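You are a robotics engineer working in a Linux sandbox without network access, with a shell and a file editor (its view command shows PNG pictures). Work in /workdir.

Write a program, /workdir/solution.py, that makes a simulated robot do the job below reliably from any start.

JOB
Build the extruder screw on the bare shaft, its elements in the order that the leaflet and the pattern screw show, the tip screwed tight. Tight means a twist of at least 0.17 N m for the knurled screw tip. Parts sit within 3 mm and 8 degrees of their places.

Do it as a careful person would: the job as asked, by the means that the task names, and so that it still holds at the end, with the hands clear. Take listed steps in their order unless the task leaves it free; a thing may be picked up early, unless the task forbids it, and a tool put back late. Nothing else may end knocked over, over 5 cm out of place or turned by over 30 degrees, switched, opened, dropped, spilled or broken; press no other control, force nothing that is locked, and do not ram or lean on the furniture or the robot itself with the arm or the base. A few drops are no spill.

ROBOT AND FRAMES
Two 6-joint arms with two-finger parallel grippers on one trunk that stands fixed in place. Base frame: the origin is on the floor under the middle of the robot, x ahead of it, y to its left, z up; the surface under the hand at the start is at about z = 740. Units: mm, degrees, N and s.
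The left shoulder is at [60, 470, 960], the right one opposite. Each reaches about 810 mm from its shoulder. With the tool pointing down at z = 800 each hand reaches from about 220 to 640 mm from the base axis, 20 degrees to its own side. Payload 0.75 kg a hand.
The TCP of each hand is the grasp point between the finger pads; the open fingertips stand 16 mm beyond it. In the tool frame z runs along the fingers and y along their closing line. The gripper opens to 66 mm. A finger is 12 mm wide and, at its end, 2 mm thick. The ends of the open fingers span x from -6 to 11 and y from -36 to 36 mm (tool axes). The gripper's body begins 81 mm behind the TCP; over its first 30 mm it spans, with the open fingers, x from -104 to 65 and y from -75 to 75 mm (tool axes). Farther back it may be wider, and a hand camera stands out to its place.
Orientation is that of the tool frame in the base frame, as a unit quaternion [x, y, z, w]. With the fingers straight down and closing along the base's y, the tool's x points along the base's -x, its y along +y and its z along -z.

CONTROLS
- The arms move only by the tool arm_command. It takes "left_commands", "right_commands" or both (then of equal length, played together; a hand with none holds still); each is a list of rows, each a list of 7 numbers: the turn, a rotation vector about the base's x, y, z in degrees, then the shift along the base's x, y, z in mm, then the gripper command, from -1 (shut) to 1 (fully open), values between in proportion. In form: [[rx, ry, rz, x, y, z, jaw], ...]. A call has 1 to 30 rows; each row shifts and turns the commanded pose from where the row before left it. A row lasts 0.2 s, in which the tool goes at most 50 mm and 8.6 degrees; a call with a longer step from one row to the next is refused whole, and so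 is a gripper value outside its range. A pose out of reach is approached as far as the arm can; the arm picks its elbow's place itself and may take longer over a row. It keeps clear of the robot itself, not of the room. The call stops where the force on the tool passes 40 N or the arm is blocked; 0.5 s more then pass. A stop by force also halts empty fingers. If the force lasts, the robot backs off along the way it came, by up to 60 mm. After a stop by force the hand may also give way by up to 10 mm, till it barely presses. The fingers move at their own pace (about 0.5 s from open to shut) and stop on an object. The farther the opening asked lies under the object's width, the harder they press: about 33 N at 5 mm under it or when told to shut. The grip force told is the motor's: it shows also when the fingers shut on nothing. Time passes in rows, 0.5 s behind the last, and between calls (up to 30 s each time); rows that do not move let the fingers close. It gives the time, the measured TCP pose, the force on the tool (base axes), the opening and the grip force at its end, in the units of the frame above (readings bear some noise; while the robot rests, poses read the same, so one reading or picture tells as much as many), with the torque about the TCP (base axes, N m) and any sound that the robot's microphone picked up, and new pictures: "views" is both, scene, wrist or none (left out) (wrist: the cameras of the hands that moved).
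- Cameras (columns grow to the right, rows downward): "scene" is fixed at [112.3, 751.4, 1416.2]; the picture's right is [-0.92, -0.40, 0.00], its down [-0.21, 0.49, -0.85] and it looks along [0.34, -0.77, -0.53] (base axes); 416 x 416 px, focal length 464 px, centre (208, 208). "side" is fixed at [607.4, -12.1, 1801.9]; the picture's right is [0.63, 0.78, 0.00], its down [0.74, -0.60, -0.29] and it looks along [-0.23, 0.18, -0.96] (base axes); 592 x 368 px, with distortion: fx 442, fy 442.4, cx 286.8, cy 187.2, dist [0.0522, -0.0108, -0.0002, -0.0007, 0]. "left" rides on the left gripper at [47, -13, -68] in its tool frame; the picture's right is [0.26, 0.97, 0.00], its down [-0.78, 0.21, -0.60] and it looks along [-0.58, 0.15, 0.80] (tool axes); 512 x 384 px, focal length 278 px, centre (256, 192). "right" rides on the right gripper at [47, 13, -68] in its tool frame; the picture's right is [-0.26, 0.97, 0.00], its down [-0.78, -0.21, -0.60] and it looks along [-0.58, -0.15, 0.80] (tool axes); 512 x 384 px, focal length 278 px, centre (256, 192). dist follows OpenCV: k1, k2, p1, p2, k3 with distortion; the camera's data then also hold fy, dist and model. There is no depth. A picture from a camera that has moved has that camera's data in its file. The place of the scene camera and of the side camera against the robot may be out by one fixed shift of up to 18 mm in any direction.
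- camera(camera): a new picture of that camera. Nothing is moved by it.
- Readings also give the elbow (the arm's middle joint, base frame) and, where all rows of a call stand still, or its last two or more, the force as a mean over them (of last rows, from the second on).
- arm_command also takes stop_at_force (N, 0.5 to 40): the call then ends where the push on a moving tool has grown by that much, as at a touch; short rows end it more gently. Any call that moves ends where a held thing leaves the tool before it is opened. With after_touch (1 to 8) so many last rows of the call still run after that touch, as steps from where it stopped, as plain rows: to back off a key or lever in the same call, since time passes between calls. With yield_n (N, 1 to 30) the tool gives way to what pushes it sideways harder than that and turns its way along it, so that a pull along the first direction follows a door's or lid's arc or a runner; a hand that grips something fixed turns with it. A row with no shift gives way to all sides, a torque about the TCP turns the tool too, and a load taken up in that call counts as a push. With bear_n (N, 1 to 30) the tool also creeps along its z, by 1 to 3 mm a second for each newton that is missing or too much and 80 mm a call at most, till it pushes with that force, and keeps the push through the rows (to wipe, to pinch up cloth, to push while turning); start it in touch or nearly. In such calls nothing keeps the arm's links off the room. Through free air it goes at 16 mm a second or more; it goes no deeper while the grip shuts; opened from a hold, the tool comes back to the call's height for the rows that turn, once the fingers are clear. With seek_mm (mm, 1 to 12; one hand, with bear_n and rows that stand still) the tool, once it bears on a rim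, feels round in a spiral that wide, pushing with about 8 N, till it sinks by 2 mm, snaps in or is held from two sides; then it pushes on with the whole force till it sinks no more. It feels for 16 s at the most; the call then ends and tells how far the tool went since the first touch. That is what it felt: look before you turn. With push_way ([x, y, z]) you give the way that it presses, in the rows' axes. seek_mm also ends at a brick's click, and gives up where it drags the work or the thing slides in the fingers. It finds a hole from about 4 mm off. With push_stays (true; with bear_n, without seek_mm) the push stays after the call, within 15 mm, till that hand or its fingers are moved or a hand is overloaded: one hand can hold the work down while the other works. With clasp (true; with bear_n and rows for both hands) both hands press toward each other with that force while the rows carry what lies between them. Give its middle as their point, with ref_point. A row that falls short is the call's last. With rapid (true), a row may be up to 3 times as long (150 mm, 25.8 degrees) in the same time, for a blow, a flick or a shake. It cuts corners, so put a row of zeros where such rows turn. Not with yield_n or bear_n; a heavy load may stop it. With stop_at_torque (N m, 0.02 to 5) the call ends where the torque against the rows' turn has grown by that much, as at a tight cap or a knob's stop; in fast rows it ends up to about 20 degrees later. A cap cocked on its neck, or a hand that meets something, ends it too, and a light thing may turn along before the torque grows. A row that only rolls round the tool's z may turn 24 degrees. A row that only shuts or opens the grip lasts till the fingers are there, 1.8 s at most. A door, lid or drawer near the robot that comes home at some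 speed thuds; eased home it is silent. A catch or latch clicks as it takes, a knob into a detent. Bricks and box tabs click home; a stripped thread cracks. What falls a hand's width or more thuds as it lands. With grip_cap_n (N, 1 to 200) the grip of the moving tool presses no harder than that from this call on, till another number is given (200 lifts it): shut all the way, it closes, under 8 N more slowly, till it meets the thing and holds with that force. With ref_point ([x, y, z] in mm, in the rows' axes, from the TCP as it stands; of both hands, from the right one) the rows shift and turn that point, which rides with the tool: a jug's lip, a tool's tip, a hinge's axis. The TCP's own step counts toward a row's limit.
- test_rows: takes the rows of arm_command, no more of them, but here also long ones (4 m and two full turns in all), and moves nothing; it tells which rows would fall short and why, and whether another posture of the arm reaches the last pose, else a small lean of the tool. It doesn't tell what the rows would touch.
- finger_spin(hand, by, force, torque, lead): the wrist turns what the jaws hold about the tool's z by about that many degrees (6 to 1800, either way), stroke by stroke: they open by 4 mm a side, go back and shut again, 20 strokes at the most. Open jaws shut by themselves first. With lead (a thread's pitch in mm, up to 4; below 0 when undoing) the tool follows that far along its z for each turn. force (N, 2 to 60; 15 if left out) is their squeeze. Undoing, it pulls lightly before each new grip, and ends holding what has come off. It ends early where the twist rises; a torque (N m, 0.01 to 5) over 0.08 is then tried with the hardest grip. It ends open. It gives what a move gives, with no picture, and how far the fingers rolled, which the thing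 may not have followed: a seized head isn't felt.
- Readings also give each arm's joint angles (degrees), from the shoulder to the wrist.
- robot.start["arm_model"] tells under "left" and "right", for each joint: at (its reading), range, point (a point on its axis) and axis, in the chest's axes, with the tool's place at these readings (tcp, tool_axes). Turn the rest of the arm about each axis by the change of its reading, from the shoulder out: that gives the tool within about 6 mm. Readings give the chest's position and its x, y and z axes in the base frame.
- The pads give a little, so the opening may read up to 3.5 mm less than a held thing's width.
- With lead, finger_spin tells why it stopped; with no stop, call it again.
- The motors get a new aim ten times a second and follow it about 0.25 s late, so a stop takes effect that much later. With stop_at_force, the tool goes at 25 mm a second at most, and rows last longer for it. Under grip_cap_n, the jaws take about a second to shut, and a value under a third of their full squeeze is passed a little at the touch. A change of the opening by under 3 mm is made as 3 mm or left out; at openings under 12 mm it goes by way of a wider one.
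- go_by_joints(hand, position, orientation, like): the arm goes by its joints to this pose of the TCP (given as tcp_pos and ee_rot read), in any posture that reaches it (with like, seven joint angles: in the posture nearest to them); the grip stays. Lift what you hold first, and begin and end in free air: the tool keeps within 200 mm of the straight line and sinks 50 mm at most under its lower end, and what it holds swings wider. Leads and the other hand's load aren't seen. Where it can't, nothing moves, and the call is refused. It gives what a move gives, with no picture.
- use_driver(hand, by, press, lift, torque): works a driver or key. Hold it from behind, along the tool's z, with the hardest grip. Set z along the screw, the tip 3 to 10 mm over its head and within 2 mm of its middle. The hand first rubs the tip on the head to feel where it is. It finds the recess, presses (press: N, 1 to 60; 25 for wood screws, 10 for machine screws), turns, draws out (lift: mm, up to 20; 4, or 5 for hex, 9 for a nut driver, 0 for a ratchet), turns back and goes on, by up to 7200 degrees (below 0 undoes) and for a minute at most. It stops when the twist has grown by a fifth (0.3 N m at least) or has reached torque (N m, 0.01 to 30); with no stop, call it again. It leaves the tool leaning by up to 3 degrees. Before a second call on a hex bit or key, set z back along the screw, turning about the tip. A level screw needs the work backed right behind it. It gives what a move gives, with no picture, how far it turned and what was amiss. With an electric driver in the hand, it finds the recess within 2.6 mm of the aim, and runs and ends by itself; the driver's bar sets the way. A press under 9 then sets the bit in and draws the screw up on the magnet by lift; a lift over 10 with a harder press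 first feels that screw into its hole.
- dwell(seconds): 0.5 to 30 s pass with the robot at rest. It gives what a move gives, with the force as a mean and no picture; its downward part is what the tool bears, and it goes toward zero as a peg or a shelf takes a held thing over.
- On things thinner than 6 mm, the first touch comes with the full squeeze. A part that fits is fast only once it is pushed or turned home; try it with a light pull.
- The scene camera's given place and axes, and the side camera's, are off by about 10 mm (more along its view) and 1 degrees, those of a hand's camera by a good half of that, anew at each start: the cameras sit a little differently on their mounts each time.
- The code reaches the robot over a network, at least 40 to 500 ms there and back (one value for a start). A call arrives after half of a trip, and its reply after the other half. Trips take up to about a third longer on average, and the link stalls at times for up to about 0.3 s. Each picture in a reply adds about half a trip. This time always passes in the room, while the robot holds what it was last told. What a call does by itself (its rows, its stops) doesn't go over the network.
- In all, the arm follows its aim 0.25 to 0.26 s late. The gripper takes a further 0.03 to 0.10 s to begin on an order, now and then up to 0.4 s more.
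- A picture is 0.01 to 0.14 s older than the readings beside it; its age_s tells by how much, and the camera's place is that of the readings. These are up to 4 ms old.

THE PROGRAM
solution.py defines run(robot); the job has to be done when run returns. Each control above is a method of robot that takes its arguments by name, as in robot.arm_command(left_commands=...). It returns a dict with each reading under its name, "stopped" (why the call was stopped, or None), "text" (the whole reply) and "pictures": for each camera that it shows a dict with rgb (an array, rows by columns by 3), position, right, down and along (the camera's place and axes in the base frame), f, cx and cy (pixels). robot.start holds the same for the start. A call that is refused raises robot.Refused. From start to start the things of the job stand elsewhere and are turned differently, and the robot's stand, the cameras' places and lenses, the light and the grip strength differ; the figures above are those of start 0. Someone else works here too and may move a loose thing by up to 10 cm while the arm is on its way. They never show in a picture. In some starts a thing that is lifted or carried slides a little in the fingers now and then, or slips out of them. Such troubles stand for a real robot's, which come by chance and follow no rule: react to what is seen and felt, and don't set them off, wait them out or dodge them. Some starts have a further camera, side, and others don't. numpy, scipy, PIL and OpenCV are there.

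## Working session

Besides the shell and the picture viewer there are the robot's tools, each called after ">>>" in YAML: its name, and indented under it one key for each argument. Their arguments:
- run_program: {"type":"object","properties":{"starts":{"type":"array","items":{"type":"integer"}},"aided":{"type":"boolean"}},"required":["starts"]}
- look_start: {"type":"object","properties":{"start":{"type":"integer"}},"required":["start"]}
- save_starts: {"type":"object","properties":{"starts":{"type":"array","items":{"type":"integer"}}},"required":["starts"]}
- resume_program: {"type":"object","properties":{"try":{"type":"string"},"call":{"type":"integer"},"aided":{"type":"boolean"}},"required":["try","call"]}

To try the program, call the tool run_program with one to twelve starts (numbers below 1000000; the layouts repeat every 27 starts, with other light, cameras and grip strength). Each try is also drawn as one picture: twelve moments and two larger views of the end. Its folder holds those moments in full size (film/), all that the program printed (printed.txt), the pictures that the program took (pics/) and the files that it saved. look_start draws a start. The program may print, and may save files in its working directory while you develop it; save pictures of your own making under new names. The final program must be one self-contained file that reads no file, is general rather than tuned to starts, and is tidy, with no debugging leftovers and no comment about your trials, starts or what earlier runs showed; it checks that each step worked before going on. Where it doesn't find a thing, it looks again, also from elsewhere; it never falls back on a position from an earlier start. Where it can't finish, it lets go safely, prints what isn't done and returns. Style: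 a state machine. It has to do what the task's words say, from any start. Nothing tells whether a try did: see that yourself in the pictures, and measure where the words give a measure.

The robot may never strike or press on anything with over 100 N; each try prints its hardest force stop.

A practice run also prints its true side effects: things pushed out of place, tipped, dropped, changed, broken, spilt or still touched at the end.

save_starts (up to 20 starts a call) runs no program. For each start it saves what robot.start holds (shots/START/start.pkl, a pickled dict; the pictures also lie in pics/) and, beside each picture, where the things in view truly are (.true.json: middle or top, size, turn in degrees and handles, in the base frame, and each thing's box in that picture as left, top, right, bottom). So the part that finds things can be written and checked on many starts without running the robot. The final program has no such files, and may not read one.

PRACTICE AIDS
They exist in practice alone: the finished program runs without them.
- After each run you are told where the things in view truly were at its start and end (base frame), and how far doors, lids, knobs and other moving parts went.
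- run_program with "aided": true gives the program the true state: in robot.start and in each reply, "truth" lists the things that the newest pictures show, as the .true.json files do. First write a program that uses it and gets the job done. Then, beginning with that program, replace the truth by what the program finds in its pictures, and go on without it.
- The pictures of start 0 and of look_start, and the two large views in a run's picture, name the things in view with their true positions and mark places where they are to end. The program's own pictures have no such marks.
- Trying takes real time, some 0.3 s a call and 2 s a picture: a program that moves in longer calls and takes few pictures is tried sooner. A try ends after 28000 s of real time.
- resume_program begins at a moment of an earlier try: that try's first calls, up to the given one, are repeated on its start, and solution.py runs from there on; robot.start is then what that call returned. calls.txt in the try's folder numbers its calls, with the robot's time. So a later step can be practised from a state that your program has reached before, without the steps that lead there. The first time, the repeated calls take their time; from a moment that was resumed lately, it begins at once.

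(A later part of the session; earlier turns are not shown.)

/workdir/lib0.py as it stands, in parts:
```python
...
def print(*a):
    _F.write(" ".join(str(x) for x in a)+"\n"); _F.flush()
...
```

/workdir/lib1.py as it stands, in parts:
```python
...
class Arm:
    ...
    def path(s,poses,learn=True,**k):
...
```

```bash
cd /workdir && cut -c1-900 runs/020_start0/out.txt
```

```text
dict_keys(['stopped', 'text', 'left hand would fall short', 'truth', 'pictures']) left hand would fall short: row 13, 14, 15, 16, 17, 18, 19, 20, 21, 22, 23, 24, 25, 26, 27, 28, 29, 30 (row 13: the arm would meet the robot's body; short by 4.0 mm and 0.0 degrees; no clear posture reaches the last pose from here) 0.41023731231689453
0 down left hand would fall short: row 13, 14, 15, 16, 17, 18, 19, 20, 21, 22, 23, 24, 25, 26, 27, 28, 29, 30 (row 13: the arm would meet the robot's body; short by 4.0 mm and 0.0 degrees; no clear posture r
0 rz45 left hand would fall short: row 13, 14, 15, 16, 17, 18, 19, 20, 21, 22, 23, 24, 25, 26, 27, 28, 29, 30 (row 13: the arm would meet the robot's body; short by 7.0 mm and 0.0 degrees; no clear posture r
0 rz90 left hand would fall short: row 11, 12, 13, 14, 15, 16, 17, 18, 19, 20, 21, 22, 23, 24, 25, 26, 27, 28, 29, 30 (row 11: the arm would meet the robot's body; short by 8.0 mm and 0.0 degrees; no clear p
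0 rz-90 left hand would fall short: row 11, 12, 13, 14, 15, 16, 17, 18, 19, 20, 21, 22, 23, 24, 25, 26, 27, 28, 29, 30 (row 11: the arm would meet the robot's body; short by 7.0 mm and 0.0 degrees; no clear p
0 rz-170 left hand would fall short: row 17, 18, 19, 20, 21, 22, 23, 24, 25, 26, 27, 28, 29, 30 (row 17: the arm would meet the robot's body; short by 4.0 mm and 0.0 degrees; no clear posture reaches the last 
0 back20 left hand would fall short: row 1, 22, 23, 24, 25, 26, 27, 28, 29, 30 (row 1: joint 5 at its end (1 is at the shoulder); short by 32.0 mm and 3.0 degrees; no clear posture reaches the last pose from h
0 back30rz180 left hand would fall short: row 1, 2, 22, 23, 24, 25, 26, 27, 28, 29, 30 (row 1: joint 5 at its end (1 is at the shoulder); short by 26.0 mm and 23.0 degrees; no clear posture reaches the last pose fr
150 down left hand would fall short: row 13, 14, 15, 16, 17, 18, 19, 20, 21, 22, 23, 24, 25, 26, 27, 28, 29, 30 (row 13: the arm would meet the robot's body; short by 3.0 mm and 0.0 degrees; no clear posture r
150 rz45 left hand would fall short: row 13, 14, 15, 16, 17, 18, 19, 20, 21, 22, 23, 24, 25, 26, 27, 28, 29, 30 (row 13: the arm would meet the robot's body; short by 7.0 mm and 0.0 degrees; no clear posture r
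150 rz90 left hand would fall short: row 11, 12, 13, 14, 15, 16, 17, 18, 19, 20, 21, 22, 23, 24, 25, 26, 27, 28, 29, 30 (row 11: the arm would meet the robot's body; short by 8.0 mm and 0.0 degrees; no clear p
150 rz-90 left hand would fall short: row 11, 12, 13, 14, 15, 16, 17, 18, 19, 20, 21, 22, 23, 24, 25, 26, 27, 28, 29, 30 (row 11: the arm would meet the robot's body; short by 7.0 mm and 0.0 degrees; no clear p
150 rz-170 left hand would fall short: row 17, 18, 19, 20, 21, 22, 23, 24, 25, 26, 27, 28, 29, 30 (row 17: the arm would meet the robot's body; short by 4.0 mm and 0.0 degrees; no clear posture reaches the last 
150 back20 left hand would fall short: row 22, 23, 24, 25, 26, 27, 28, 29, 30 (row 22: the arm would meet the robot's body; short by 7.0 mm and 0.0 degrees; no clear posture reaches the last pose from here)
150 back30rz180 left hand would fall short: row 22, 23, 24, 25, 26, 27, 28, 29, 30 (row 22: the arm would meet the robot's body; short by 4.0 mm and 0.0 degrees; no clear posture reaches the last pose from here)
300 down left hand would fall short: row 13, 14, 15, 16, 17, 18, 19, 20, 21, 22, 23, 24, 25, 26, 27, 28, 29, 30 (row 13: the arm would meet the robot's body; short by 4.0 mm and 0.0 degrees; no clear posture r
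300 rz45 left hand would fall short: row 13, 14, 15, 16, 17, 18, 19, 20, 21, 22, 23, 24, 25, 26, 27, 28, 29, 30 (row 13: the arm would meet the robot's body; short by 7.0 mm and 0.0 degrees; no clear posture r
300 rz90 left hand would fall short: row 11, 12, 13, 14, 15, 16, 17, 18, 19, 20, 21, 22, 23, 24, 25, 26, 27, 28, 29, 30 (row 11: the arm would meet the robot's body; short by 8.0 mm and 0.0 degrees; no clear p
300 rz-90 left hand would fall short: row 11, 12, 13, 14, 15, 16, 17, 18, 19, 20, 21, 22, 23, 24, 25, 26, 27, 28, 29, 30 (row 11: the arm would meet the robot's body; short by 7.0 mm and 0.0 degrees; no clear p
300 rz-170 left hand would fall short: row 17, 18, 19, 20, 21, 22, 23, 24, 25, 26, 27, 28, 29, 30 (row 17: the arm would meet the robot's body; short by 4.0 mm and 0.0 degrees; no clear posture reaches the last 
300 back20 left hand would fall short: row 22, 23, 24, 25, 26, 27, 28, 29, 30 (row 22: the arm would meet the robot's body; short by 7.0 mm and 0.0 degrees; no clear posture reaches the last pose from here)
300 back30rz180 left hand would fall short: row 22, 23, 24, 25, 26, 27, 28, 29, 30 (row 22: the arm would meet the robot's body; short by 4.0 mm and 0.0 degrees; no clear posture reaches the last pose from here)
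```

```bash
cd /workdir
mkdir -p src old && mv ex*.py t[0-9]*.py lib0.py old/ && cat > src/a_geometry.py <<'E'
"""Build the extruder screw on the bare shaft and screw its tip tight.

Both hand cameras survey the bench and calibrate the arms on what they see. Each part is then looked
at closely, picked up, measured in the fingers and threaded on the shaft; the tip is turned home in
strokes until the wrist feels the twist. Lengths are in mm, angles in degrees.
"""
import heapq

import cv2
import numpy as np
from scipy.spatial.transform import Rotation

TABLE = 740.0
COLLAR_TOP = TABLE + 24
SHAFT_TOP = TABLE + 226
STUD_TOP = TABLE + 237
UP = np.array([0.0, 0.0, 1.0])
RAD = np.pi / 180


class Trouble(Exception):
    """A step did not work; the state machine decides how to go on."""


# ---------------------------------------------------------------- geometry

def norm(v):
    return np.linalg.norm(v, axis=-1)


def unit(v):
    return v / np.maximum(norm(v), 1e-12)[..., None]


def wrap(angle, period=360):
    return (angle + period / 2) % period - period / 2


def turn(vector):
    return Rotation.from_rotvec(np.array(vector, float) * RAD).as_matrix()


def turn_of(matrix):
    return Rotation.from_matrix(matrix).as_rotvec() / RAD


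def about(axis, angle):
    """Rotation matrices about a coordinate axis, for any array of angles."""
    angle = np.asarray(angle, float) * RAD
    i, j = (axis + 1) % 3, (axis + 2) % 3
    matrix = np.zeros(angle.shape + (3, 3))
    matrix[..., axis, axis] = 1
    matrix[..., i, i] = matrix[..., j, j] = np.cos(angle)
    matrix[..., j, i] = np.sin(angle)
    matrix[..., i, j] = -np.sin(angle)
    return matrix


def ry(angle):
    return about(1, angle)


def rz(angle):
    return about(2, angle)


def transposed(matrix):
    return np.swapaxes(matrix, -1, -2)


def apply(matrix, vector):
    return (matrix @ np.asarray(vector, float)[..., None])[..., 0]


def heading(vector):
    return np.arctan2(vector[..., 1], vector[..., 0]) / RAD


def hand_attitude(azimuth, lean):
    """The fingers point down, leaning toward the azimuth; a positive lean lowers the camera's side."""
    return rz(azimuth) @ ry(180 - np.asarray(lean, float))


class Linkage:
    """Closed-form kinematics of one arm, with waist and rolls counted anticlockwise."""

    LOW = np.array([-120.0, -90, 28, -105, 14, -166])
    HIGH = np.array([120.0, 65, 165, 105, 119, 166])

    def __init__(self, model, chest):
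        moving = [0, 1, 3, 4, 5, 6]
        points = np.array(model["point"])[moving] + chest
        way = np.sign(model["axis"][0][2])
        self.signs = np.array([way, 1, 1, way, 1, way])
        at = np.array(model["at"])[moving] * self.signs
        self.shoulder = points[1]
        self.upper = (rz(at[0]) @ ry(at[1])).T @ (points[2] - points[1]) * [1, 0, 1]
        self.fore = norm(points[4] - points[2])
        self.hand = norm(np.array(model["tcp"]) + chest - points[4])

    def links(self, q):
        """Elbow, wrist and the frames of waist, forearm, wrist and tool."""
        waist = rz(q[..., 0])
        fore = waist @ ry(q[..., 1] + q[..., 2])
        roll = fore @ rz(q[..., 3])
        tool = roll @ ry(q[..., 4]) @ rz(q[..., 5])
        elbow = self.shoulder + waist @ ry(q[..., 1]) @ self.upper
        return elbow, elbow + self.fore * fore[..., 2], waist, fore, roll, tool

    def pose(self, q):
        _, wrist, _, _, _, tool = self.links(q)
        return tool, wrist + self.hand * tool[..., 2]

    def axes(self, q):
        """Direction of each joint's axis and a point on it."""
        elbow, wrist, waist, fore, roll, tool = self.links(q)
        return (np.array([UP, waist[:, 1], waist[:, 1], fore[:, 2], roll[:, 1], tool[:, 2]]),
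                np.array([self.shoulder, self.shoulder, elbow, wrist, wrist, wrist]))

    def joints(self, tool, tcp):
        """Elbow-up joint angles; a pose out of reach gives a stretched elbow."""
        reach = tcp - self.hand * tool[..., 2] - self.shoulder
        far, upper = norm(reach), norm(self.upper)
        rise = np.arcsin(reach[..., 2] / far) / RAD

        def corner(near, opposite):
            return np.arccos(np.clip((near ** 2 + far ** 2 - opposite ** 2) / (2 * near * far), -1, 1)) / RAD

        waist = heading(reach)
        shoulder = np.arctan2(self.upper[2], self.upper[0]) / RAD - rise - corner(upper, self.fore)
        pitch = 90 - rise + corner(self.fore, upper)
        rest = transposed(rz(waist) @ ry(pitch)) @ tool
        return np.stack([waist, shoulder, pitch - shoulder, heading(rest[..., 2]),
                         np.arccos(np.clip(rest[..., 2, 2], -1, 1)) / RAD,
                         np.arctan2(rest[..., 2, 1], -rest[..., 2, 0]) / RAD], -1)

    def slack(self, q):
        """Degrees left to the nearest working limit of a joint."""
        return np.minimum(q - self.LOW, self.HIGH - q).min(-1)
E
cat > tmp/k.py <<'E'
import sys,pickle; sys.path.insert(0,'src')
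from a_geometry import *
np.set_printoptions(precision=2,suppress=True,linewidth=200)
L=pickle.load(open('runs/019_start0/log.pkl','rb')); d=pickle.load(open('shots/0/start.pkl','rb'))
for h in ('left','right'):
    K=Linkage(d['arm_model'][h],np.array(d['chest position'])); print(K.upper,K.fore,K.hand)
    E=[];P=[]
    for _,_,_,r in L:
        if h+'_ee_rot' in r:
            q=np.array(r[h+'_joint angles'])[[0,1,3,4,5,6]]*K.signs
            R=Rotation.from_quat(r[h+'_ee_rot']).as_matrix(); p=np.array(r[h+'_tcp_pos'])
            E.append(K.joints(R,p)-q); P.append(K.pose(q)[1]-p)
    print(np.mean(E,0),np.std(E,0),np.mean(P,0),np.std(P,0))
print(L[-1][3]['text'])
E
python tmp/k.py
```

```text
[ 59.64   0.   299.99] 299.8897630797023 199.72213197339929
[-0.03  0.03  0.04  0.71  0.02 -0.75] [0.07 0.04 0.05 0.8  0.1  0.84] [ 0.06 -0.08  0.34] [0.19 0.2  0.33]
[ 59.56   0.   300.  ] 299.9858996686344 199.7259622582901
[ 0.   -0.01  0.    0.01 -0.03  0.03] [0.04 0.05 0.09 0.1  0.09 0.1 ] [-0.02 -0.08 -0.14] [0.29 0.22 0.41]
clock: 498.8
left_tcp_pos: [321.0, 178.3, 994.8]
left_ee_rot: [0.306, 0.834, -0.191, 0.418]
left_wrist_force: [-0.3, -0.3, -0.2]
left_torque: [-0.02, 0.04, -0.02]
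left_finger_gap: 45.6
left_grip_force: 0.1
left_joint angles: [50.6, -16.6, 0.0, 137.5, -47.6, 6.5, 55.3]
left_elbow: [42.0, 491.9, 1265.0]
right_tcp_pos: [397.9, 95.2, 991.2]
right_ee_rot: [-0.632, 0.661, 0.285, 0.287]
right_wrist_force: [-7.7, -7.6, -0.7]
right_torque: [0.09, -0.15, -0.11]
right_finger_gap: 46.1
right_grip_force: 0.0
right_joint angles: [51.4, 39.3, 0.0, 56.1, 36.0, 49.5, -51.3]
right_elbow: [208.0, -286.1, 1154.1]
right joints allow a turn about the tool's z of: [220.0, -120.0]
chest position: [-0.0, 0.0, 959.9]
chest axes: [[1.0, 0.0, 0.0], [0.0, 1.0, 0.0], [0.0, 0.0, 1.0]]
```

```bash
cd /workdir && cat > src/b_room.py <<'E'


# ---------------------------------------------------------------- what stands in the way

SLAB_FRONT, SLAB_TOP = 170.0, 834.0


def hand_boxes(side, gap):
    """Centres and half sizes of boxes round a hand, in its tool frame; the fingertips come last."""
    camera = sorted([-2 * side, -31 * side])
    boxes = [(-28, 22, -78, 78, -102, -72), (22, 66, *camera, -104, -64), (-120, -30, -26, 26, -144, -96),
             (-36, 36, -36, 36, -190, -100)]
    for x0, x1, thick, z0, z1 in ((-33, 25, 28, -72, -32), (-24, 21, 22, -32, -15), (-14, 15, 14, -15, 2),
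                                  (-7, 8, 6, 2, 16)):
        boxes += [(x0, x1, gap / 2, gap / 2 + thick, z0, z1), (x0, x1, -gap / 2 - thick, -gap / 2, z0, z1)]
    spans = np.array(boxes, float).reshape(-1, 3, 2)
    return spans.mean(2), (spans[..., 1] - spans[..., 0]) / 2


def arm_balls(linkage, q):
    """Centres and radii of balls along the upper arm and the forearm."""
    elbow, wrist = linkage.links(q)[:2]
    upper = [linkage.shoulder + (elbow - linkage.shoulder) * t for t in (0.4, 0.7, 1.0)]
    fore = [elbow + (wrist - elbow) * t for t in np.linspace(0.16, 1, 7)]
    return np.stack(upper + fore, -2), np.array([50.0] * 3 + [40.0] * 6 + [45.0])


def column(xy, bottom, top, radius):
    heights = np.linspace(bottom, top, int((top - bottom) / 14) + 2)
    return [(xy[0], xy[1], z, radius) for z in heights]


class Room:
    """Balls and convex blocks that an arm has to keep clear of, besides the bench and the base slab."""

    CORNERS = np.array([(x, y, z) for x in (-1, 1) for y in (-1, 1) for z in (-1, 1)], float)

    def __init__(self, balls=(), blocks=(), floor=TABLE):
        self.balls = np.array(balls, float).reshape(-1, 4)
        self.blocks = list(blocks)
        self.floor = floor

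    def to_blocks(self, points):
        ahead, above = points[..., 0] - SLAB_FRONT, points[..., 2] - SLAB_TOP
        gaps = np.hypot(np.maximum(ahead, 0), np.maximum(above, 0)) + np.minimum(np.maximum(ahead, above), 0)
        for normals, offsets in self.blocks:
            gaps = np.minimum(gaps, (points @ normals.T - offsets).max(-1))
        return gaps

    def clearance(self, linkage, side, q, gap, load=None, working=False):
        """Least distance to anything for each posture; working fingertips may come down to the bench."""
        q = np.reshape(q, (-1, 6))
        if len(q) > 400:
            return np.concatenate([self.clearance(linkage, side, q[i:i + 400], gap, load, working)
                                   for i in range(0, len(q), 400)])
        tool, tcp = linkage.pose(q)
        centres, halves = hand_boxes(side, gap)
        if load is not None and not working:
            centres, halves = np.vstack([centres, load]), np.vstack([halves, [15, 13, 15]])
        corners = centres[:, None] + halves[:, None] * self.CORNERS
        rail = (corners[0, [0, 1, 4, 5]] + corners[0, [2, 3, 6, 7]]) / 2
        points = np.vstack([rail, corners.reshape(-1, 3)]) @ transposed(tool) + tcp[:, None]
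        low = points[:, :-32] if working else points
        least = np.minimum(low[..., 2].min(1) - self.floor, self.to_blocks(points).min(1))
        joints, radii = arm_balls(linkage, q)
        least = np.minimum(least, (np.minimum(self.to_blocks(joints), joints[..., 2] - self.floor) - radii).min(1))
        if len(self.balls):
            apart = norm(joints[:, :, None] - self.balls[:, :3]) - radii[:, None] - self.balls[:, 3]
            least = np.minimum(least, apart.min((1, 2)))
            local = (self.balls[:, :3] - tcp[:, None]) @ tool
            i, j = np.nonzero(norm(local - [0, 0, -90]) < 190 + self.balls[:, 3])
            out = np.abs(local[i, j, None] - centres) - halves
            gaps = norm(np.maximum(out, 0)) + np.minimum(out.max(-1), 0)
            np.minimum.at(least, i, gaps.min(1) - self.balls[j, 3])
        return np.minimum(least, 60)
E
cat > src/c_arm.py <<'E'


# ---------------------------------------------------------------- one arm

def nominal_mount(side):
    right, down, along = [0.256 * side, 0.9667, 0], [-0.776, 0.2055 * side, -0.5965], [-0.5766, 0.1527 * side, 0.8027]
    return Rotation.from_matrix(np.array([right, down, along]).T).as_matrix(), np.array([47.2, -12.7 * side, -67.9])


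class Arm:
    """Moves one soft arm. Postures are true joint angles: the readings plus the errors found so far."""

    STICK = np.array([0.13, 0.7, 0.4, 0.15, 0.2, 0.15])
    SPEED = np.array([4.0, 4, 4.5, 7, 6, 8])

    def __init__(self, robot, name):
        self.robot, self.name = robot, name
        self.side = 1 if name == "left" else -1
        self.linkage = Linkage(robot.start["arm_model"][name], np.array(robot.start["chest position"]))
        self.errors = np.zeros(ERROR_COUNT)
        self.mount = nominal_mount(self.side)
        self.droop = np.array([0, 1.0, 0.45, 0, 0, 0])
        self.way = np.zeros(6)
        self.jaw = 1.0
        self.load = None
        self.take_readings(robot.start)
        self.command = self.read_pose

    def take_readings(self, reply):
        name = self.name
        self.reply = reply
        self.read_pose = (Rotation.from_quat(reply[name + "_ee_rot"]).as_matrix(),
                          np.array(reply[name + "_tcp_pos"], float))
        self.read = self.linkage.joints(*self.read_pose)
        self.gap = reply[name + "_finger_gap"]
        self.twist = reply[name + "_torque"][2]

    def true_of(self, read):
        return read + error_terms(self.linkage, read) @ self.errors[:JOINT_TERMS]

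    def read_of(self, q):
        read = q - self.errors[:6]
        return read + q - self.true_of(read)

    @property
    def q(self):
        return self.true_of(self.read)

    @property
    def pose(self):
        return self.linkage.pose(self.q)

    @property
    def tcp(self):
        return self.pose[1]

    def clearance(self, room, q, gap=None, working=False):
        return room.clearance(self.linkage, self.side, q, self.gap if gap is None else gap, self.load, working)

    def send(self, rows, **options):
        """Play rows and keep track of the commanded pose."""
        for first in range(0, len(rows), 30):
            part = [[float(v) for v in row] + [self.jaw] for row in rows[first:first + 30]]
            reply = self.robot.arm_command(**{self.name + "_commands": part}, views="none", **options)
            self.take_readings(reply)
            if reply["stopped"] or "short by" in reply["text"]:
                self.command = self.read_pose
                raise Trouble(f"{self.name} arm: {reply['stopped'] or 'a pose is out of reach'}")
            for row in part:
                self.command = turn(row[:3]) @ self.command[0], self.command[1] + row[3:6]

    def follow(self, path, start=None, learn=True):
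        """Go through postures, aiming beyond each by the joints' droop and friction."""
        reads = self.read_of(np.vstack([self.q if start is None else start, path]))
        tool, tcp = self.command
        rows = []
        for before, after in zip(reads, reads[1:]):
            self.way = np.where(np.abs(after - before) > 0.02, np.sign(after - before), self.way)
            next_tool, next_tcp = self.linkage.pose(after - self.droop + self.way * self.STICK)
            step = np.r_[turn_of(next_tool @ tool.T), next_tcp - tcp]
            count = int(max(norm(step[:3]) / 8.5, norm(step[3:]) / 49)) + 1
            rows += [step / count] * count
            tool, tcp = next_tool, next_tcp
        self.send(rows)
        if learn:
            droop = self.read - self.linkage.joints(*self.command) + self.way * self.STICK
            self.droop = np.clip(droop, [-1, -1.5, -1.5, -1.5, -1.5, -1.5], [1, 3.5, 2.5, 1.5, 1.5, 1.5])

    def sweep(self, goals):
        """Go from posture to posture along straight lines of the joints, easing in and out."""
        path, q = [], self.q
        for goal in goals:
            count = int(1.3 * np.abs((goal - q) / self.SPEED).max()) + 2
            share = np.linspace(0, 1, count + 1)[1:, None]
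            path += list(q + (goal - q) * (share + 3 * share ** 2 - 2 * share ** 3) / 2)
            q = goal
        self.follow(path)

    def line(self, tool, tcp, step=20.0):
        """Postures along the straight way of the tool to a pose."""
        now, here = self.pose
        spin = turn_of(tool @ now.T)
        count = int(max(norm(tcp - here) / step, norm(spin) / 5)) + 1
        share = np.linspace(0, 1, count + 1)[1:, None]
        return self.linkage.joints(turn(spin * share) @ now, here + (tcp - here) * share)

    def glide(self, tool, tcp, step=20.0, learn=True):
        self.follow(self.line(tool, tcp, step), learn=learn)

    def settle(self, tool, tcp, within, tries=4, step=20.0):
        """Glide to a pose and correct until the readings are close to it."""
        for _ in range(tries):
            self.glide(tool, tcp, step)
            if norm(self.tcp - tcp) < within:
                break

    def travel(self, room, goal):
        self.sweep(find_way(self, room, self.q, goal))

    def set_jaws(self, gap, **options):
        self.jaw = float(np.clip(gap / 33 - 1, -1, 1))
        self.send([np.zeros(6)], **options)

    def synchronise(self):
        """Give the robot an absolute pose, so that the commanded one is known."""
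        tool, tcp = self.linkage.pose(self.read - self.droop)
        reply = self.robot.go_by_joints(hand=self.name, position=tcp.tolist(),
                                        orientation=Rotation.from_matrix(tool).as_quat().tolist(),
                                        like=self.reply[self.name + "_joint angles"])
        self.command = tool, tcp
        self.take_readings(reply)


def find_way(arm, room, start, goal, margin=24.0):
    """Postures that lead to the goal clear of the room, from a lazily checked road map."""
    linkage = arm.linkage
    ends = np.array([start, goal])
    end_tcps, end_gaps = linkage.pose(ends)[1], arm.clearance(room, ends)

    def free(a, b):
        q = np.linspace(a, b, int(np.abs((b - a) / [1, 1, 1, 3, 2, 4]).max()) + 2)
        away = norm(linkage.pose(q)[1][:, None] - end_tcps)
        needed = np.minimum((end_gaps - 3 + 0.15 * away).min(1), margin)
        return (arm.clearance(room, q) >= needed).all()

    if free(start, goal):
        return [goal]
    chance = np.random.default_rng(0)
    for count in (60, 200, 500):
        share = np.clip(chance.uniform(-0.4, 1.4, (count, 1)) + chance.normal(0, 0.15, (count, 6)), 0, 1)
        nodes = start + (goal - start) * share
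        nodes += chance.uniform(0, 1, (count, 1)) * chance.normal([0, -22, 0, 0, 8, 0], [9, 12, 16, 12, 18, 25], (count, 6))
        nodes = nodes[linkage.slack(nodes) > 0]
        nodes = np.vstack([ends, nodes[arm.clearance(room, nodes) > margin]])
        costs = norm((nodes[:, None] - nodes) / Arm.SPEED) + 3
        queue, parent = [(costs[0, 1], 0.0, 0, 0)], {}
        while queue:
            _, spent, node, before = heapq.heappop(queue)
            if node in parent or (node and not free(nodes[before], nodes[node])):
                continue
            parent[node] = before
            if node == 1:
                way = [1]
                while parent[way[-1]]:
                    way.append(parent[way[-1]])
                return list(nodes[way[::-1]])
            for other in {1, *np.argsort(costs[node])[:30].tolist()} - parent.keys():
                cost = spent + costs[node, other]
                heapq.heappush(queue, (cost + costs[other, 1], cost, other, node))
    raise Trouble(f"{arm.name} arm: no clear way")


JOINT_TERMS = 6
ERROR_COUNT = JOINT_TERMS + 6


def error_terms(linkage, read):
    return np.broadcast_to(np.eye(6), read.shape[:-1] + (6, 6))
E
cat > src/dev.py <<'E'


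import pickle, time
np.set_printoptions(precision=2, suppress=True, linewidth=200)
_OUT = []
def note(*a):
    if not _OUT: _OUT.append(open("out.txt", "w"))
    _OUT[0].write(" ".join(str(x) for x in a) + "\n"); _OUT[0].flush()
class Recorder:
    def __init__(s, robot): s.r = robot; s.start = robot.start; s.Refused = robot.Refused; s.log = []; s.truth = robot.start.get('truth'); s.n = 0
    def __getattr__(s, name):
        f = getattr(s.r, name)
        def call(**k):
            s.n += 1
            r = f(**k); s.log.append((name, k, r))
            if r.get('truth'): s.truth = r['truth']
            return r
        return call
    def save(s): pickle.dump((s.start, s.log), open('log.pkl', 'wb'))
E
cat > tmp/sv.py <<'E'
SURVEY = [(0, 330, 0, 0), (35, 330, 0, 0), (62, 350, 0, 0), (58, 470, 150, -28), (35, 540, 155, -36), (8, 480, 150, -33), (-12, 400, 80, -8), (25, 430, 70, 12), (50, 400, -60, 0), (25, 420, -120, -10)]
def survey_pose(arm, swing, reach, spin, lean, z=1062):
    a = -arm.side * swing
    return hand_attitude(a + arm.side * spin, lean), arm.linkage.shoulder * [1, 1, 0] + rz(a) @ [reach, 0, z]
def run(robot):
    robot = Recorder(robot)
    try:
        arms = [Arm(robot, h) for h in ('left', 'right')]
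        room = Room(floor=1010)
        def park(a): a.travel(room, a.linkage.joints(*survey_pose(a, -10, 260, 0, 5, 1100)))
        for a in arms: a.synchronise()
        for a in arms: park(a)
        for a in arms:
            for i, s in enumerate(SURVEY):
                q = a.linkage.joints(*survey_pose(a, *s))
                a.travel(room, q)
                if i in (1, 2, 3): a.set_jaws([0, 45, 24, 66][i])
                a.send([np.zeros(6)] * 2)
                robot.camera(camera=a.name); note(a.name, s, q, a.q - q, a.droop)
            park(a)
    finally: robot.save()
E
cat src/a_geometry.py src/b_room.py src/c_arm.py src/dev.py tmp/sv.py > solution.py && cat > tmp/k.py <<'E'
exec(open('solution.py').read())
class Rb: start=pickle.load(open('shots/0/start.pkl','rb'))
for h in ('left','right'):
    a=Arm(Rb,h); room=Room(floor=1010); q0=a.q
    for s in SURVEY+[(-10,260,0,5,1100)]:
        q=a.linkage.joints(*survey_pose(a,*s)); t=time.time(); w=find_way(a,room,q0,q); q0=q
        print(s,q,a.linkage.slack(q).round(),a.clearance(room,q),len(w),round(time.time()-t,2))
E
python tmp/k.py
```

```text
Traceback (most recent call last):
  File "/workdir/tmp/k.py", line 6, in <module>
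    q=a.linkage.joints(*survey_pose(a,*s)); t=time.time(); w=find_way(a,room,q0,q); q0=q
                                                             ~~~~~~~~^^^^^^^^^^^^^
  File "<string>", line 384, in find_way
Trouble: left arm: no clear way
```

```bash
cd /workdir && cat > tmp/k.py <<'E'
exec(open('solution.py').read())
class Rb: start=pickle.load(open('shots/0/start.pkl','rb'))
for h in ('left',):
    a=Arm(Rb,h); room=Room(floor=1010); q0=a.q; print(q0,a.clearance(room,q0))
    for s in SURVEY+[(-10,260,0,5,1100)]:
        q=a.linkage.joints(*survey_pose(a,*s)); 
        print(s,q,a.linkage.slack(q).round(),a.clearance(room,q))
E
python tmp/k.py
```

```text
[-49.78   5.    72.77   0.02 102.97 -49.54] [17.36]
(0, 330, 0, 0) [ 0.   -5.59 96.08  0.   89.51  0.  ] 29.0 [21.65]
(35, 330, 0, 0) [-35.    -5.59  96.08   0.    89.51   0.  ] 29.0 [21.65]
(62, 350, 0, 0) [-62.    -1.81  91.8    0.    90.02   0.  ] 29.0 [20.59]
(58, 470, 150, -28) [ -51.12    6.26   86.27  -18.03   65.53 -138.8 ] 27.0 [16.58]
(35, 540, 155, -36) [ -28.47   15.31   76.59  -21.21   58.16 -142.03] 24.0 [9.34]
(8, 480, 150, -33) [   0.02    5.98   88.33  -22.65   60.6  -135.17] 31.0 [16.76]
(-12, 400, 80, -8) [ 15.87   9.06  78.45  -7.79  94.38 -76.6 ] 25.0 [14.64]
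(25, 430, 70, 12) [-30.36  11.48  75.59  11.6   89.86 -75.08] 29.0 [12.75]
(50, 400, -60, 0) [-50.     7.92  79.62  -0.    92.47  60.  ] 27.0 [15.47]
(25, 420, -120, -10) [-29.27   8.65  79.21   9.01  87.79 115.73] 31.0 [14.94]
(-10, 260, 0, 5, 1100) [ 10.   -21.58 104.27   0.    92.31  -0.  ] 27.0 [20.26]
```

```bash
cd /workdir && python - <<'E'
import re
s=open('src/b_room.py').read()
s=s.replace("def __init__(self, balls=(), blocks=(), floor=TABLE):","def __init__(self, balls=(), blocks=()):").replace("        self.floor = floor\n","").replace("self.floor","TABLE")
open('src/b_room.py','w').write(s)
E
sed -i 's/Room(floor=1010)/Room(blocks=[(np.array([[0,0,1.],[-1,0,0]]),np.array([1005.,-230]))])/' tmp/sv.py tmp/k.py && cat src/a_geometry.py src/b_room.py src/c_arm.py src/dev.py tmp/sv.py > solution.py && cat >> tmp/k.py <<'E'
        t=time.time(); w=find_way(a,room,q0,q); q0=q; print('   ',len(w),round(time.time()-t,2))
E
python tmp/k.py | cut -c1-120
```

```text
[-49.78   5.    72.77   0.02 102.97 -49.54] [60.]
(0, 330, 0, 0) [ 0.   -5.59 96.08  0.   89.51  0.  ] 29.0 [41.]
    1 0.0
(35, 330, 0, 0) [-35.    -5.59  96.08   0.    89.51   0.  ] 29.0 [41.]
    1 0.0
(62, 350, 0, 0) [-62.    -1.81  91.8    0.    90.02   0.  ] 29.0 [41.]
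    1 0.0
(58, 470, 150, -28) [ -51.12    6.26   86.27  -18.03   65.53 -138.8 ] 27.0 [39.59]
    1 0.0
(35, 540, 155, -36) [ -28.47   15.31   76.59  -21.21   58.16 -142.03] 24.0 [39.94]
    1 0.0
(8, 480, 150, -33) [   0.02    5.98   88.33  -22.65   60.6  -135.17] 31.0 [39.77]
    1 0.0
(-12, 400, 80, -8) [ 15.87   9.06  78.45  -7.79  94.38 -76.6 ] 25.0 [40.18]
    1 0.0
(25, 430, 70, 12) [-30.36  11.48  75.59  11.6   89.86 -75.08] 29.0 [39.69]
    1 0.0
(50, 400, -60, 0) [-50.     7.92  79.62  -0.    92.47  60.  ] 27.0 [41.]
    1 0.0
(25, 420, -120, -10) [-29.27   8.65  79.21   9.01  87.79 115.73] 31.0 [40.03]
    1 0.0
(-10, 260, 0, 5, 1100) [ 10.   -21.58 104.27   0.    92.31  -0.  ] 27.0 [60.]
    1 0.0
```

>>> run_program:
  starts: [2,7,10,11,21,24]
  aided: true

```text
start 2: the program ran to its end; ended at 123 s after 72 calls; force stops 0; side effects: none; picture: runs/021_start2/film.png
truly, at the start (base frame, mm): feed element middle [428.0, -79.0, 752.0], turned -94.0 degrees; feed element middle [572.0, 26.0, 752.0], turned 159.0 degrees; metering element middle [521.0, -111.0, 748.0], turned 70.0 degrees; kneading block middle [392.0, -167.0, 750.0], turned 179.0 degrees; kneading block middle [448.0, -157.0, 750.0], turned 46.0 degrees; reverse element middle [507.0, 130.0, 746.0], turned -151.0 degrees; feed element middle [395.0, -224.0, 752.0], turned 23.0 degrees; metering element middle [486.0, 211.0, 748.0], turned 109.0 degrees; toothed mixer middle [483.0, -57.0, 747.0], turned -96.0 degrees; metering element middle [301.0, 107.0, 748.0], turned 168.0 degrees; metering element middle [374.0, 47.0, 748.0], turned -134.0 degrees; knurled screw tip middle [610.0, 175.0, 752.0], turned -65.0 degrees
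truly, at the end (base frame, mm): feed element middle [428.0, -79.0, 752.0], turned -94.0 degrees; feed element middle [572.0, 26.0, 752.0], turned 159.0 degrees; metering element middle [521.0, -111.0, 748.0], turned 70.0 degrees; kneading block middle [392.0, -167.0, 750.0], turned 179.0 degrees; kneading block middle [448.0, -157.0, 750.0], turned 46.0 degrees; reverse element middle [507.0, 130.0, 746.0], turned -151.0 degrees; feed element middle [395.0, -224.0, 752.0], turned 23.0 degrees; metering element middle [486.0, 211.0, 748.0], turned 109.0 degrees; toothed mixer middle [483.0, -57.0, 747.0], turned -96.0 degrees; metering element middle [301.0, 107.0, 748.0], turned 168.0 degrees; metering element middle [374.0, 47.0, 748.0], turned -134.0 degrees; knurled screw tip middle [610.0, 175.0, 752.0], turned -65.0 degrees

start 7: the program ran to its end; ended at 119 s after 72 calls; force stops 0; side effects: none; picture: runs/021_start7/film.png
truly, at the start (base frame, mm): feed element middle [547.0, 371.0, 752.0], turned -70.0 degrees; feed element middle [579.0, 163.0, 752.0], turned 24.0 degrees; metering element middle [344.0, -67.0, 748.0], turned 99.0 degrees; kneading block middle [361.0, 43.0, 750.0], turned 147.0 degrees; kneading block middle [358.0, -268.0, 750.0], turned -158.0 degrees; reverse element middle [587.0, -82.0, 746.0], turned 13.0 degrees; feed element middle [508.0, -277.0, 752.0], turned 66.0 degrees; metering element middle [655.0, 251.0, 748.0], turned -73.0 degrees; toothed mixer middle [471.0, -104.0, 747.0], turned -99.0 degrees; metering element middle [408.0, -39.0, 748.0], turned -108.0 degrees; metering element middle [500.0, 192.0, 748.0], turned 111.0 degrees; knurled screw tip middle [441.0, 216.0, 752.0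], turned 127.0 degrees
truly, at the end (base frame, mm): feed element middle [547.0, 371.0, 752.0], turned -70.0 degrees; feed element middle [579.0, 163.0, 752.0], turned 24.0 degrees; metering element middle [344.0, -67.0, 748.0], turned 99.0 degrees; kneading block middle [361.0, 43.0, 750.0], turned 147.0 degrees; kneading block middle [358.0, -268.0, 750.0], turned -158.0 degrees; reverse element middle [587.0, -82.0, 746.0], turned 13.0 degrees; feed element middle [508.0, -277.0, 752.0], turned 66.0 degrees; metering element middle [655.0, 251.0, 748.0], turned -73.0 degrees; toothed mixer middle [471.0, -104.0, 747.0], turned -99.0 degrees; metering element middle [408.0, -39.0, 748.0], turned -108.0 degrees; metering element middle [500.0, 192.0, 748.0], turned 111.0 degrees; knurled screw tip middle [441.0, 216.0, 752.0], turned 127.0 degrees

start 10: the program ran to its end; ended at 115 s after 72 calls; force stops 0; side effects: none; picture: runs/021_start10/film.png
truly, at the start (base frame, mm): feed element middle [445.0, -213.0, 752.0], turned -16.0 degrees; feed element middle [501.0, -254.0, 752.0], turned 7.0 degrees; metering element middle [299.0, -288.0, 748.0], turned -113.0 degrees; kneading block middle [553.0, -112.0, 750.0], turned -79.0 degrees; kneading block middle [218.0, -92.0, 750.0], turned 131.0 degrees; reverse element middle [337.0, -98.0, 746.0], turned -147.0 degrees; feed element middle [323.0, -215.0, 752.0], turned 164.0 degrees; metering element middle [373.0, 102.0, 748.0], turned -81.0 degrees; toothed mixer middle [370.0, -37.0, 747.0], turned 95.0 degrees; metering element middle [508.0, -27.0, 748.0], turned -6.0 degrees; metering element middle [265.0, -328.0, 748.0], turned -13.0 degrees; knurled screw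 tip middle [385.0, -261.0, 752.0], turned 114.0 degrees
truly, at the end (base frame, mm): feed element middle [445.0, -213.0, 752.0], turned -16.0 degrees; feed element middle [501.0, -254.0, 752.0], turned 7.0 degrees; metering element middle [299.0, -288.0, 748.0], turned -113.0 degrees; kneading block middle [553.0, -112.0, 750.0], turned -79.0 degrees; kneading block middle [218.0, -92.0, 750.0], turned 131.0 degrees; reverse element middle [337.0, -98.0, 746.0], turned -147.0 degrees; feed element middle [323.0, -215.0, 752.0], turned 164.0 degrees; metering element middle [373.0, 102.0, 748.0], turned -81.0 degrees; toothed mixer middle [370.0, -37.0, 747.0], turned 95.0 degrees; metering element middle [508.0, -27.0, 748.0], turned -6.0 degrees; metering element middle [265.0, -328.0, 748.0], turned -13.0 degrees; knurled screw tip middle [385.0, -261.0, 752.0], turned 114.0 degrees; pellet jar middle [389.0, -728.0, 820.0], turned -150.0 degrees

start 11: the program ran to its end; ended at 116 s after 72 calls; force stops 0; side effects: none; picture: runs/021_start11/film.png
truly, at the start (base frame, mm): feed element middle [439.0, 187.0, 752.0], turned 67.0 degrees; feed element middle [336.0, -102.0, 752.0], turned -11.0 degrees; metering element middle [238.0, -87.0, 748.0], turned -137.0 degrees; kneading block middle [419.0, 275.0, 750.0], turned 124.0 degrees; kneading block middle [246.0, -244.0, 750.0], turned 117.0 degrees; reverse element middle [462.0, 42.0, 746.0], turned -166.0 degrees; feed element middle [331.0, -246.0, 752.0], turned 143.0 degrees; metering element middle [196.0, 29.0, 748.0], turned -130.0 degrees; toothed mixer middle [399.0, -172.0, 747.0], turned 111.0 degrees; metering element middle [342.0, 149.0, 748.0],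 turned 30.0 degrees; metering element middle [487.0, -81.0, 748.0], turned -145.0 degrees; knurled screw tip middle [546.0, 131.0, 752.0], turned -91.0 degrees
truly, at the end (base frame, mm): feed element middle [439.0, 187.0, 752.0], turned 67.0 degrees; feed element middle [336.0, -102.0, 752.0], turned -11.0 degrees; metering element middle [238.0, -87.0, 748.0], turned -137.0 degrees; kneading block middle [419.0, 275.0, 750.0], turned 124.0 degrees; kneading block middle [246.0, -244.0, 750.0], turned 117.0 degrees; reverse element middle [462.0, 42.0, 746.0], turned -166.0 degrees; feed element middle [331.0, -246.0, 752.0], turned 143.0 degrees; metering element middle [196.0, 29.0, 748.0], turned -130.0 degrees; toothed mixer middle [399.0, -172.0, 747.0], turned 111.0 degrees; metering element middle [342.0, 149.0, 748.0], turned 30.0 degrees; metering element middle [487.0, -81.0, 748.0], turned -145.0 degrees; knurled screw tip middle [546.0, 131.0, 752.0], turned -91.0 degrees

start 21: the program ran to its end; ended at 148 s after 72 calls; force stops 0; side effects: none; picture: runs/021_start21/film.png
truly, at the start (base frame, mm): feed element middle [296.0, 8.0, 752.0], turned 145.0 degrees; feed element middle [476.0, 113.0, 752.0], turned -74.0 degrees; metering element middle [469.0, -63.0, 748.0], turned 137.0 degrees; kneading block middle [349.0, 154.0, 750.0], turned 73.0 degrees; kneading block middle [397.0, -180.0, 750.0], turned -122.0 degrees; reverse element middle [373.0, 206.0, 746.0], turned 168.0 degrees; feed element middle [254.0, 66.0, 752.0], turned 149.0 degrees; metering element middle [345.0, 301.0, 748.0], turned 20.0 degrees; toothed mixer middle [224.0, -13.0, 747.0], turned 39.0 degrees; metering element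 middle [258.0, 131.0, 748.0], turned 111.0 degrees; metering element middle [384.0, -63.0, 748.0], turned 144.0 degrees; knurled screw tip middle [486.0, -124.0, 752.0], turned 105.0 degrees; leaflet middle [665.0, 265.0, 873.0], turned -89.0 degrees
truly, at the end (base frame, mm): feed element middle [296.0, 8.0, 752.0], turned 145.0 degrees; feed element middle [476.0, 113.0, 752.0], turned -74.0 degrees; metering element middle [469.0, -63.0, 748.0], turned 137.0 degrees; kneading block middle [349.0, 154.0, 750.0], turned 73.0 degrees; kneading block middle [397.0, -180.0, 750.0], turned -122.0 degrees; reverse element middle [373.0, 206.0, 746.0], turned 168.0 degrees; feed element middle [254.0, 66.0, 752.0], turned 149.0 degrees; metering element middle [345.0, 301.0, 748.0], turned 20.0 degrees; toothed mixer middle [224.0, -13.0, 747.0], turned 39.0 degrees; metering element middle [258.0, 131.0, 748.0], turned 111.0 degrees; metering element middle [384.0, -63.0, 748.0], turned 144.0 degrees; knurled screw tip middle [486.0, -124.0, 752.0], turned 105.0 degrees

start 24: the program ran to its end; ended at 130 s after 72 calls; force stops 0; side effects: none; picture: runs/021_start24/film.png
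truly, at the start (base frame, mm): feed element middle [557.0, 93.0, 752.0], turned -3.0 degrees; feed element middle [399.0, -257.0, 752.0], turned 141.0 degrees; metering element middle [491.0, 137.0, 748.0], turned -167.0 degrees; kneading block middle [445.0, 248.0, 750.0], turned -37.0 degrees; kneading block middle [547.0, -337.0, 750.0], turned -119.0 degrees; reverse element middle [257.0, 16.0, 746.0], turned -108.0 degrees; feed element middle [328.0, -292.0, 752.0], turned -120.0 degrees; metering element middle [317.0, 79.0, 748.0], turned -174.0 degrees; toothed mixer middle [501.0, -94.0, 747.0], turned -78.0 degrees; metering element middle [346.0, 222.0, 748.0], turned 130.0 degrees; metering element middle [602.0, -27.0, 748.0], turned -121.0 degrees; knurled screw tip middle [281.0, -190.0, 752.0], turned 173.0 degrees
truly, at the end (base frame, mm): feed element middle [557.0, 93.0, 752.0], turned -3.0 degrees; feed element middle [399.0, -257.0, 752.0], turned 141.0 degrees; metering element middle [491.0, 137.0, 748.0], turned -167.0 degrees; kneading block middle [445.0, 248.0, 750.0], turned -37.0 degrees; kneading block middle [547.0, -337.0, 750.0], turned -119.0 degrees; reverse element middle [257.0, 16.0, 746.0], turned -108.0 degrees; feed element middle [328.0, -292.0, 752.0], turned -120.0 degrees; metering element middle [317.0, 79.0, 748.0], turned -174.0 degrees; toothed mixer middle [501.0, -94.0, 747.0], turned -78.0 degrees; metering element middle [346.0, 222.0, 748.0], turned 130.0 degrees; metering element middle [602.0, -27.0, 748.0], turned -121.0 degrees; knurled screw tip middle [281.0, -190.0, 752.0], turned 173.0 degrees
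```

```bash
cd /workdir
cat > tmp/k.py <<'E'
import pickle,sys,numpy as np,cv2
sys.path.insert(0,'.')
st,log=pickle.load(open('runs/021_start7/log.pkl','rb'))
ims=[list(r['pictures'].values())[0]['rgb'][::-1,::-1,::-1] for n,k,r in log if n=='camera']
ims=[cv2.resize(i,None,fx=.75,fy=.75,interpolation=cv2.INTER_AREA) for i in ims]
cv2.imwrite('tmp/m.png',np.vstack([np.hstack(ims[i:i+4]) for i in range(0,20,4)]))
E
python tmp/k.py; head -10 runs/021_start7/out.txt
```

```text
left (0, 330, 0, 0) [ 0.   -5.58 96.1   0.   89.49  0.  ] [ 0.21  0.67 -0.03  0.   -0.29  0.43] [ 0.12  0.86  0.41  0.09 -0.23  0.14]
left (35, 330, 0, 0) [-35.    -5.58  96.1    0.    89.49  -0.  ] [-0.05 -0.58 -0.34 -0.19  0.38 -0.25] [ 0.12  0.32  0.06 -0.06  0.   -0.17]
left (62, 350, 0, 0) [-62.    -1.81  91.82   0.    89.99   0.  ] [-0.11  0.55  0.49  0.28  0.06  0.31] [-0.03  0.78  0.68  0.22  0.03  0.1 ]
left (58, 470, 150, -28) [ -51.12    6.27   86.29  -18.03   65.5  -138.79] [ 0.12  0.29 -0.41 -0.24 -0.24  0.03] [-0.05  0.99  0.32  0.38  0.17 -0.02]
left (35, 540, 155, -36) [ -28.47   15.31   76.62  -21.22   58.13 -142.02] [ 0.2  -0.27  0.63 -0.13 -0.15 -0.01] [ 0.15  0.68  1.05  0.23 -0.03 -0.  ]
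left (8, 480, 150, -33) [   0.02    5.99   88.35  -22.65   60.58 -135.15] [-0.12  0.21 -0.65  0.01  0.39 -0.05] [0.06 0.86 0.48 0.13 0.2  0.09]
left (-12, 400, 80, -8) [ 15.87   9.07  78.48  -7.79  94.35 -76.59] [ 0.02  0.17 -0.03 -0.2  -0.45 -0.06] [ 0.05  1.02  0.51 -0.06 -0.3   0.01]
left (25, 430, 70, 12) [-30.36  11.48  75.63  11.6   89.82 -75.08] [-0.19 -0.12  0.11 -0.06  0.24 -0.1 ] [-0.15  0.86  0.67 -0.13 -0.07 -0.11]
left (50, 400, -60, 0) [-50.     7.92  79.65  -0.    92.43  60.  ] [-0.18 -0.03 -0.13  0.34  0.13 -0.22] [-0.29  0.78  0.62  0.21 -0.07 -0.44]
left (25, 420, -120, -10) [-29.27   8.66  79.24   9.01  87.75 115.72] [ 0.26  0.02 -0.22 -0.2  -0.02  0.33] [-0.04  0.77  0.42  0.   -0.09 -0.12]
```

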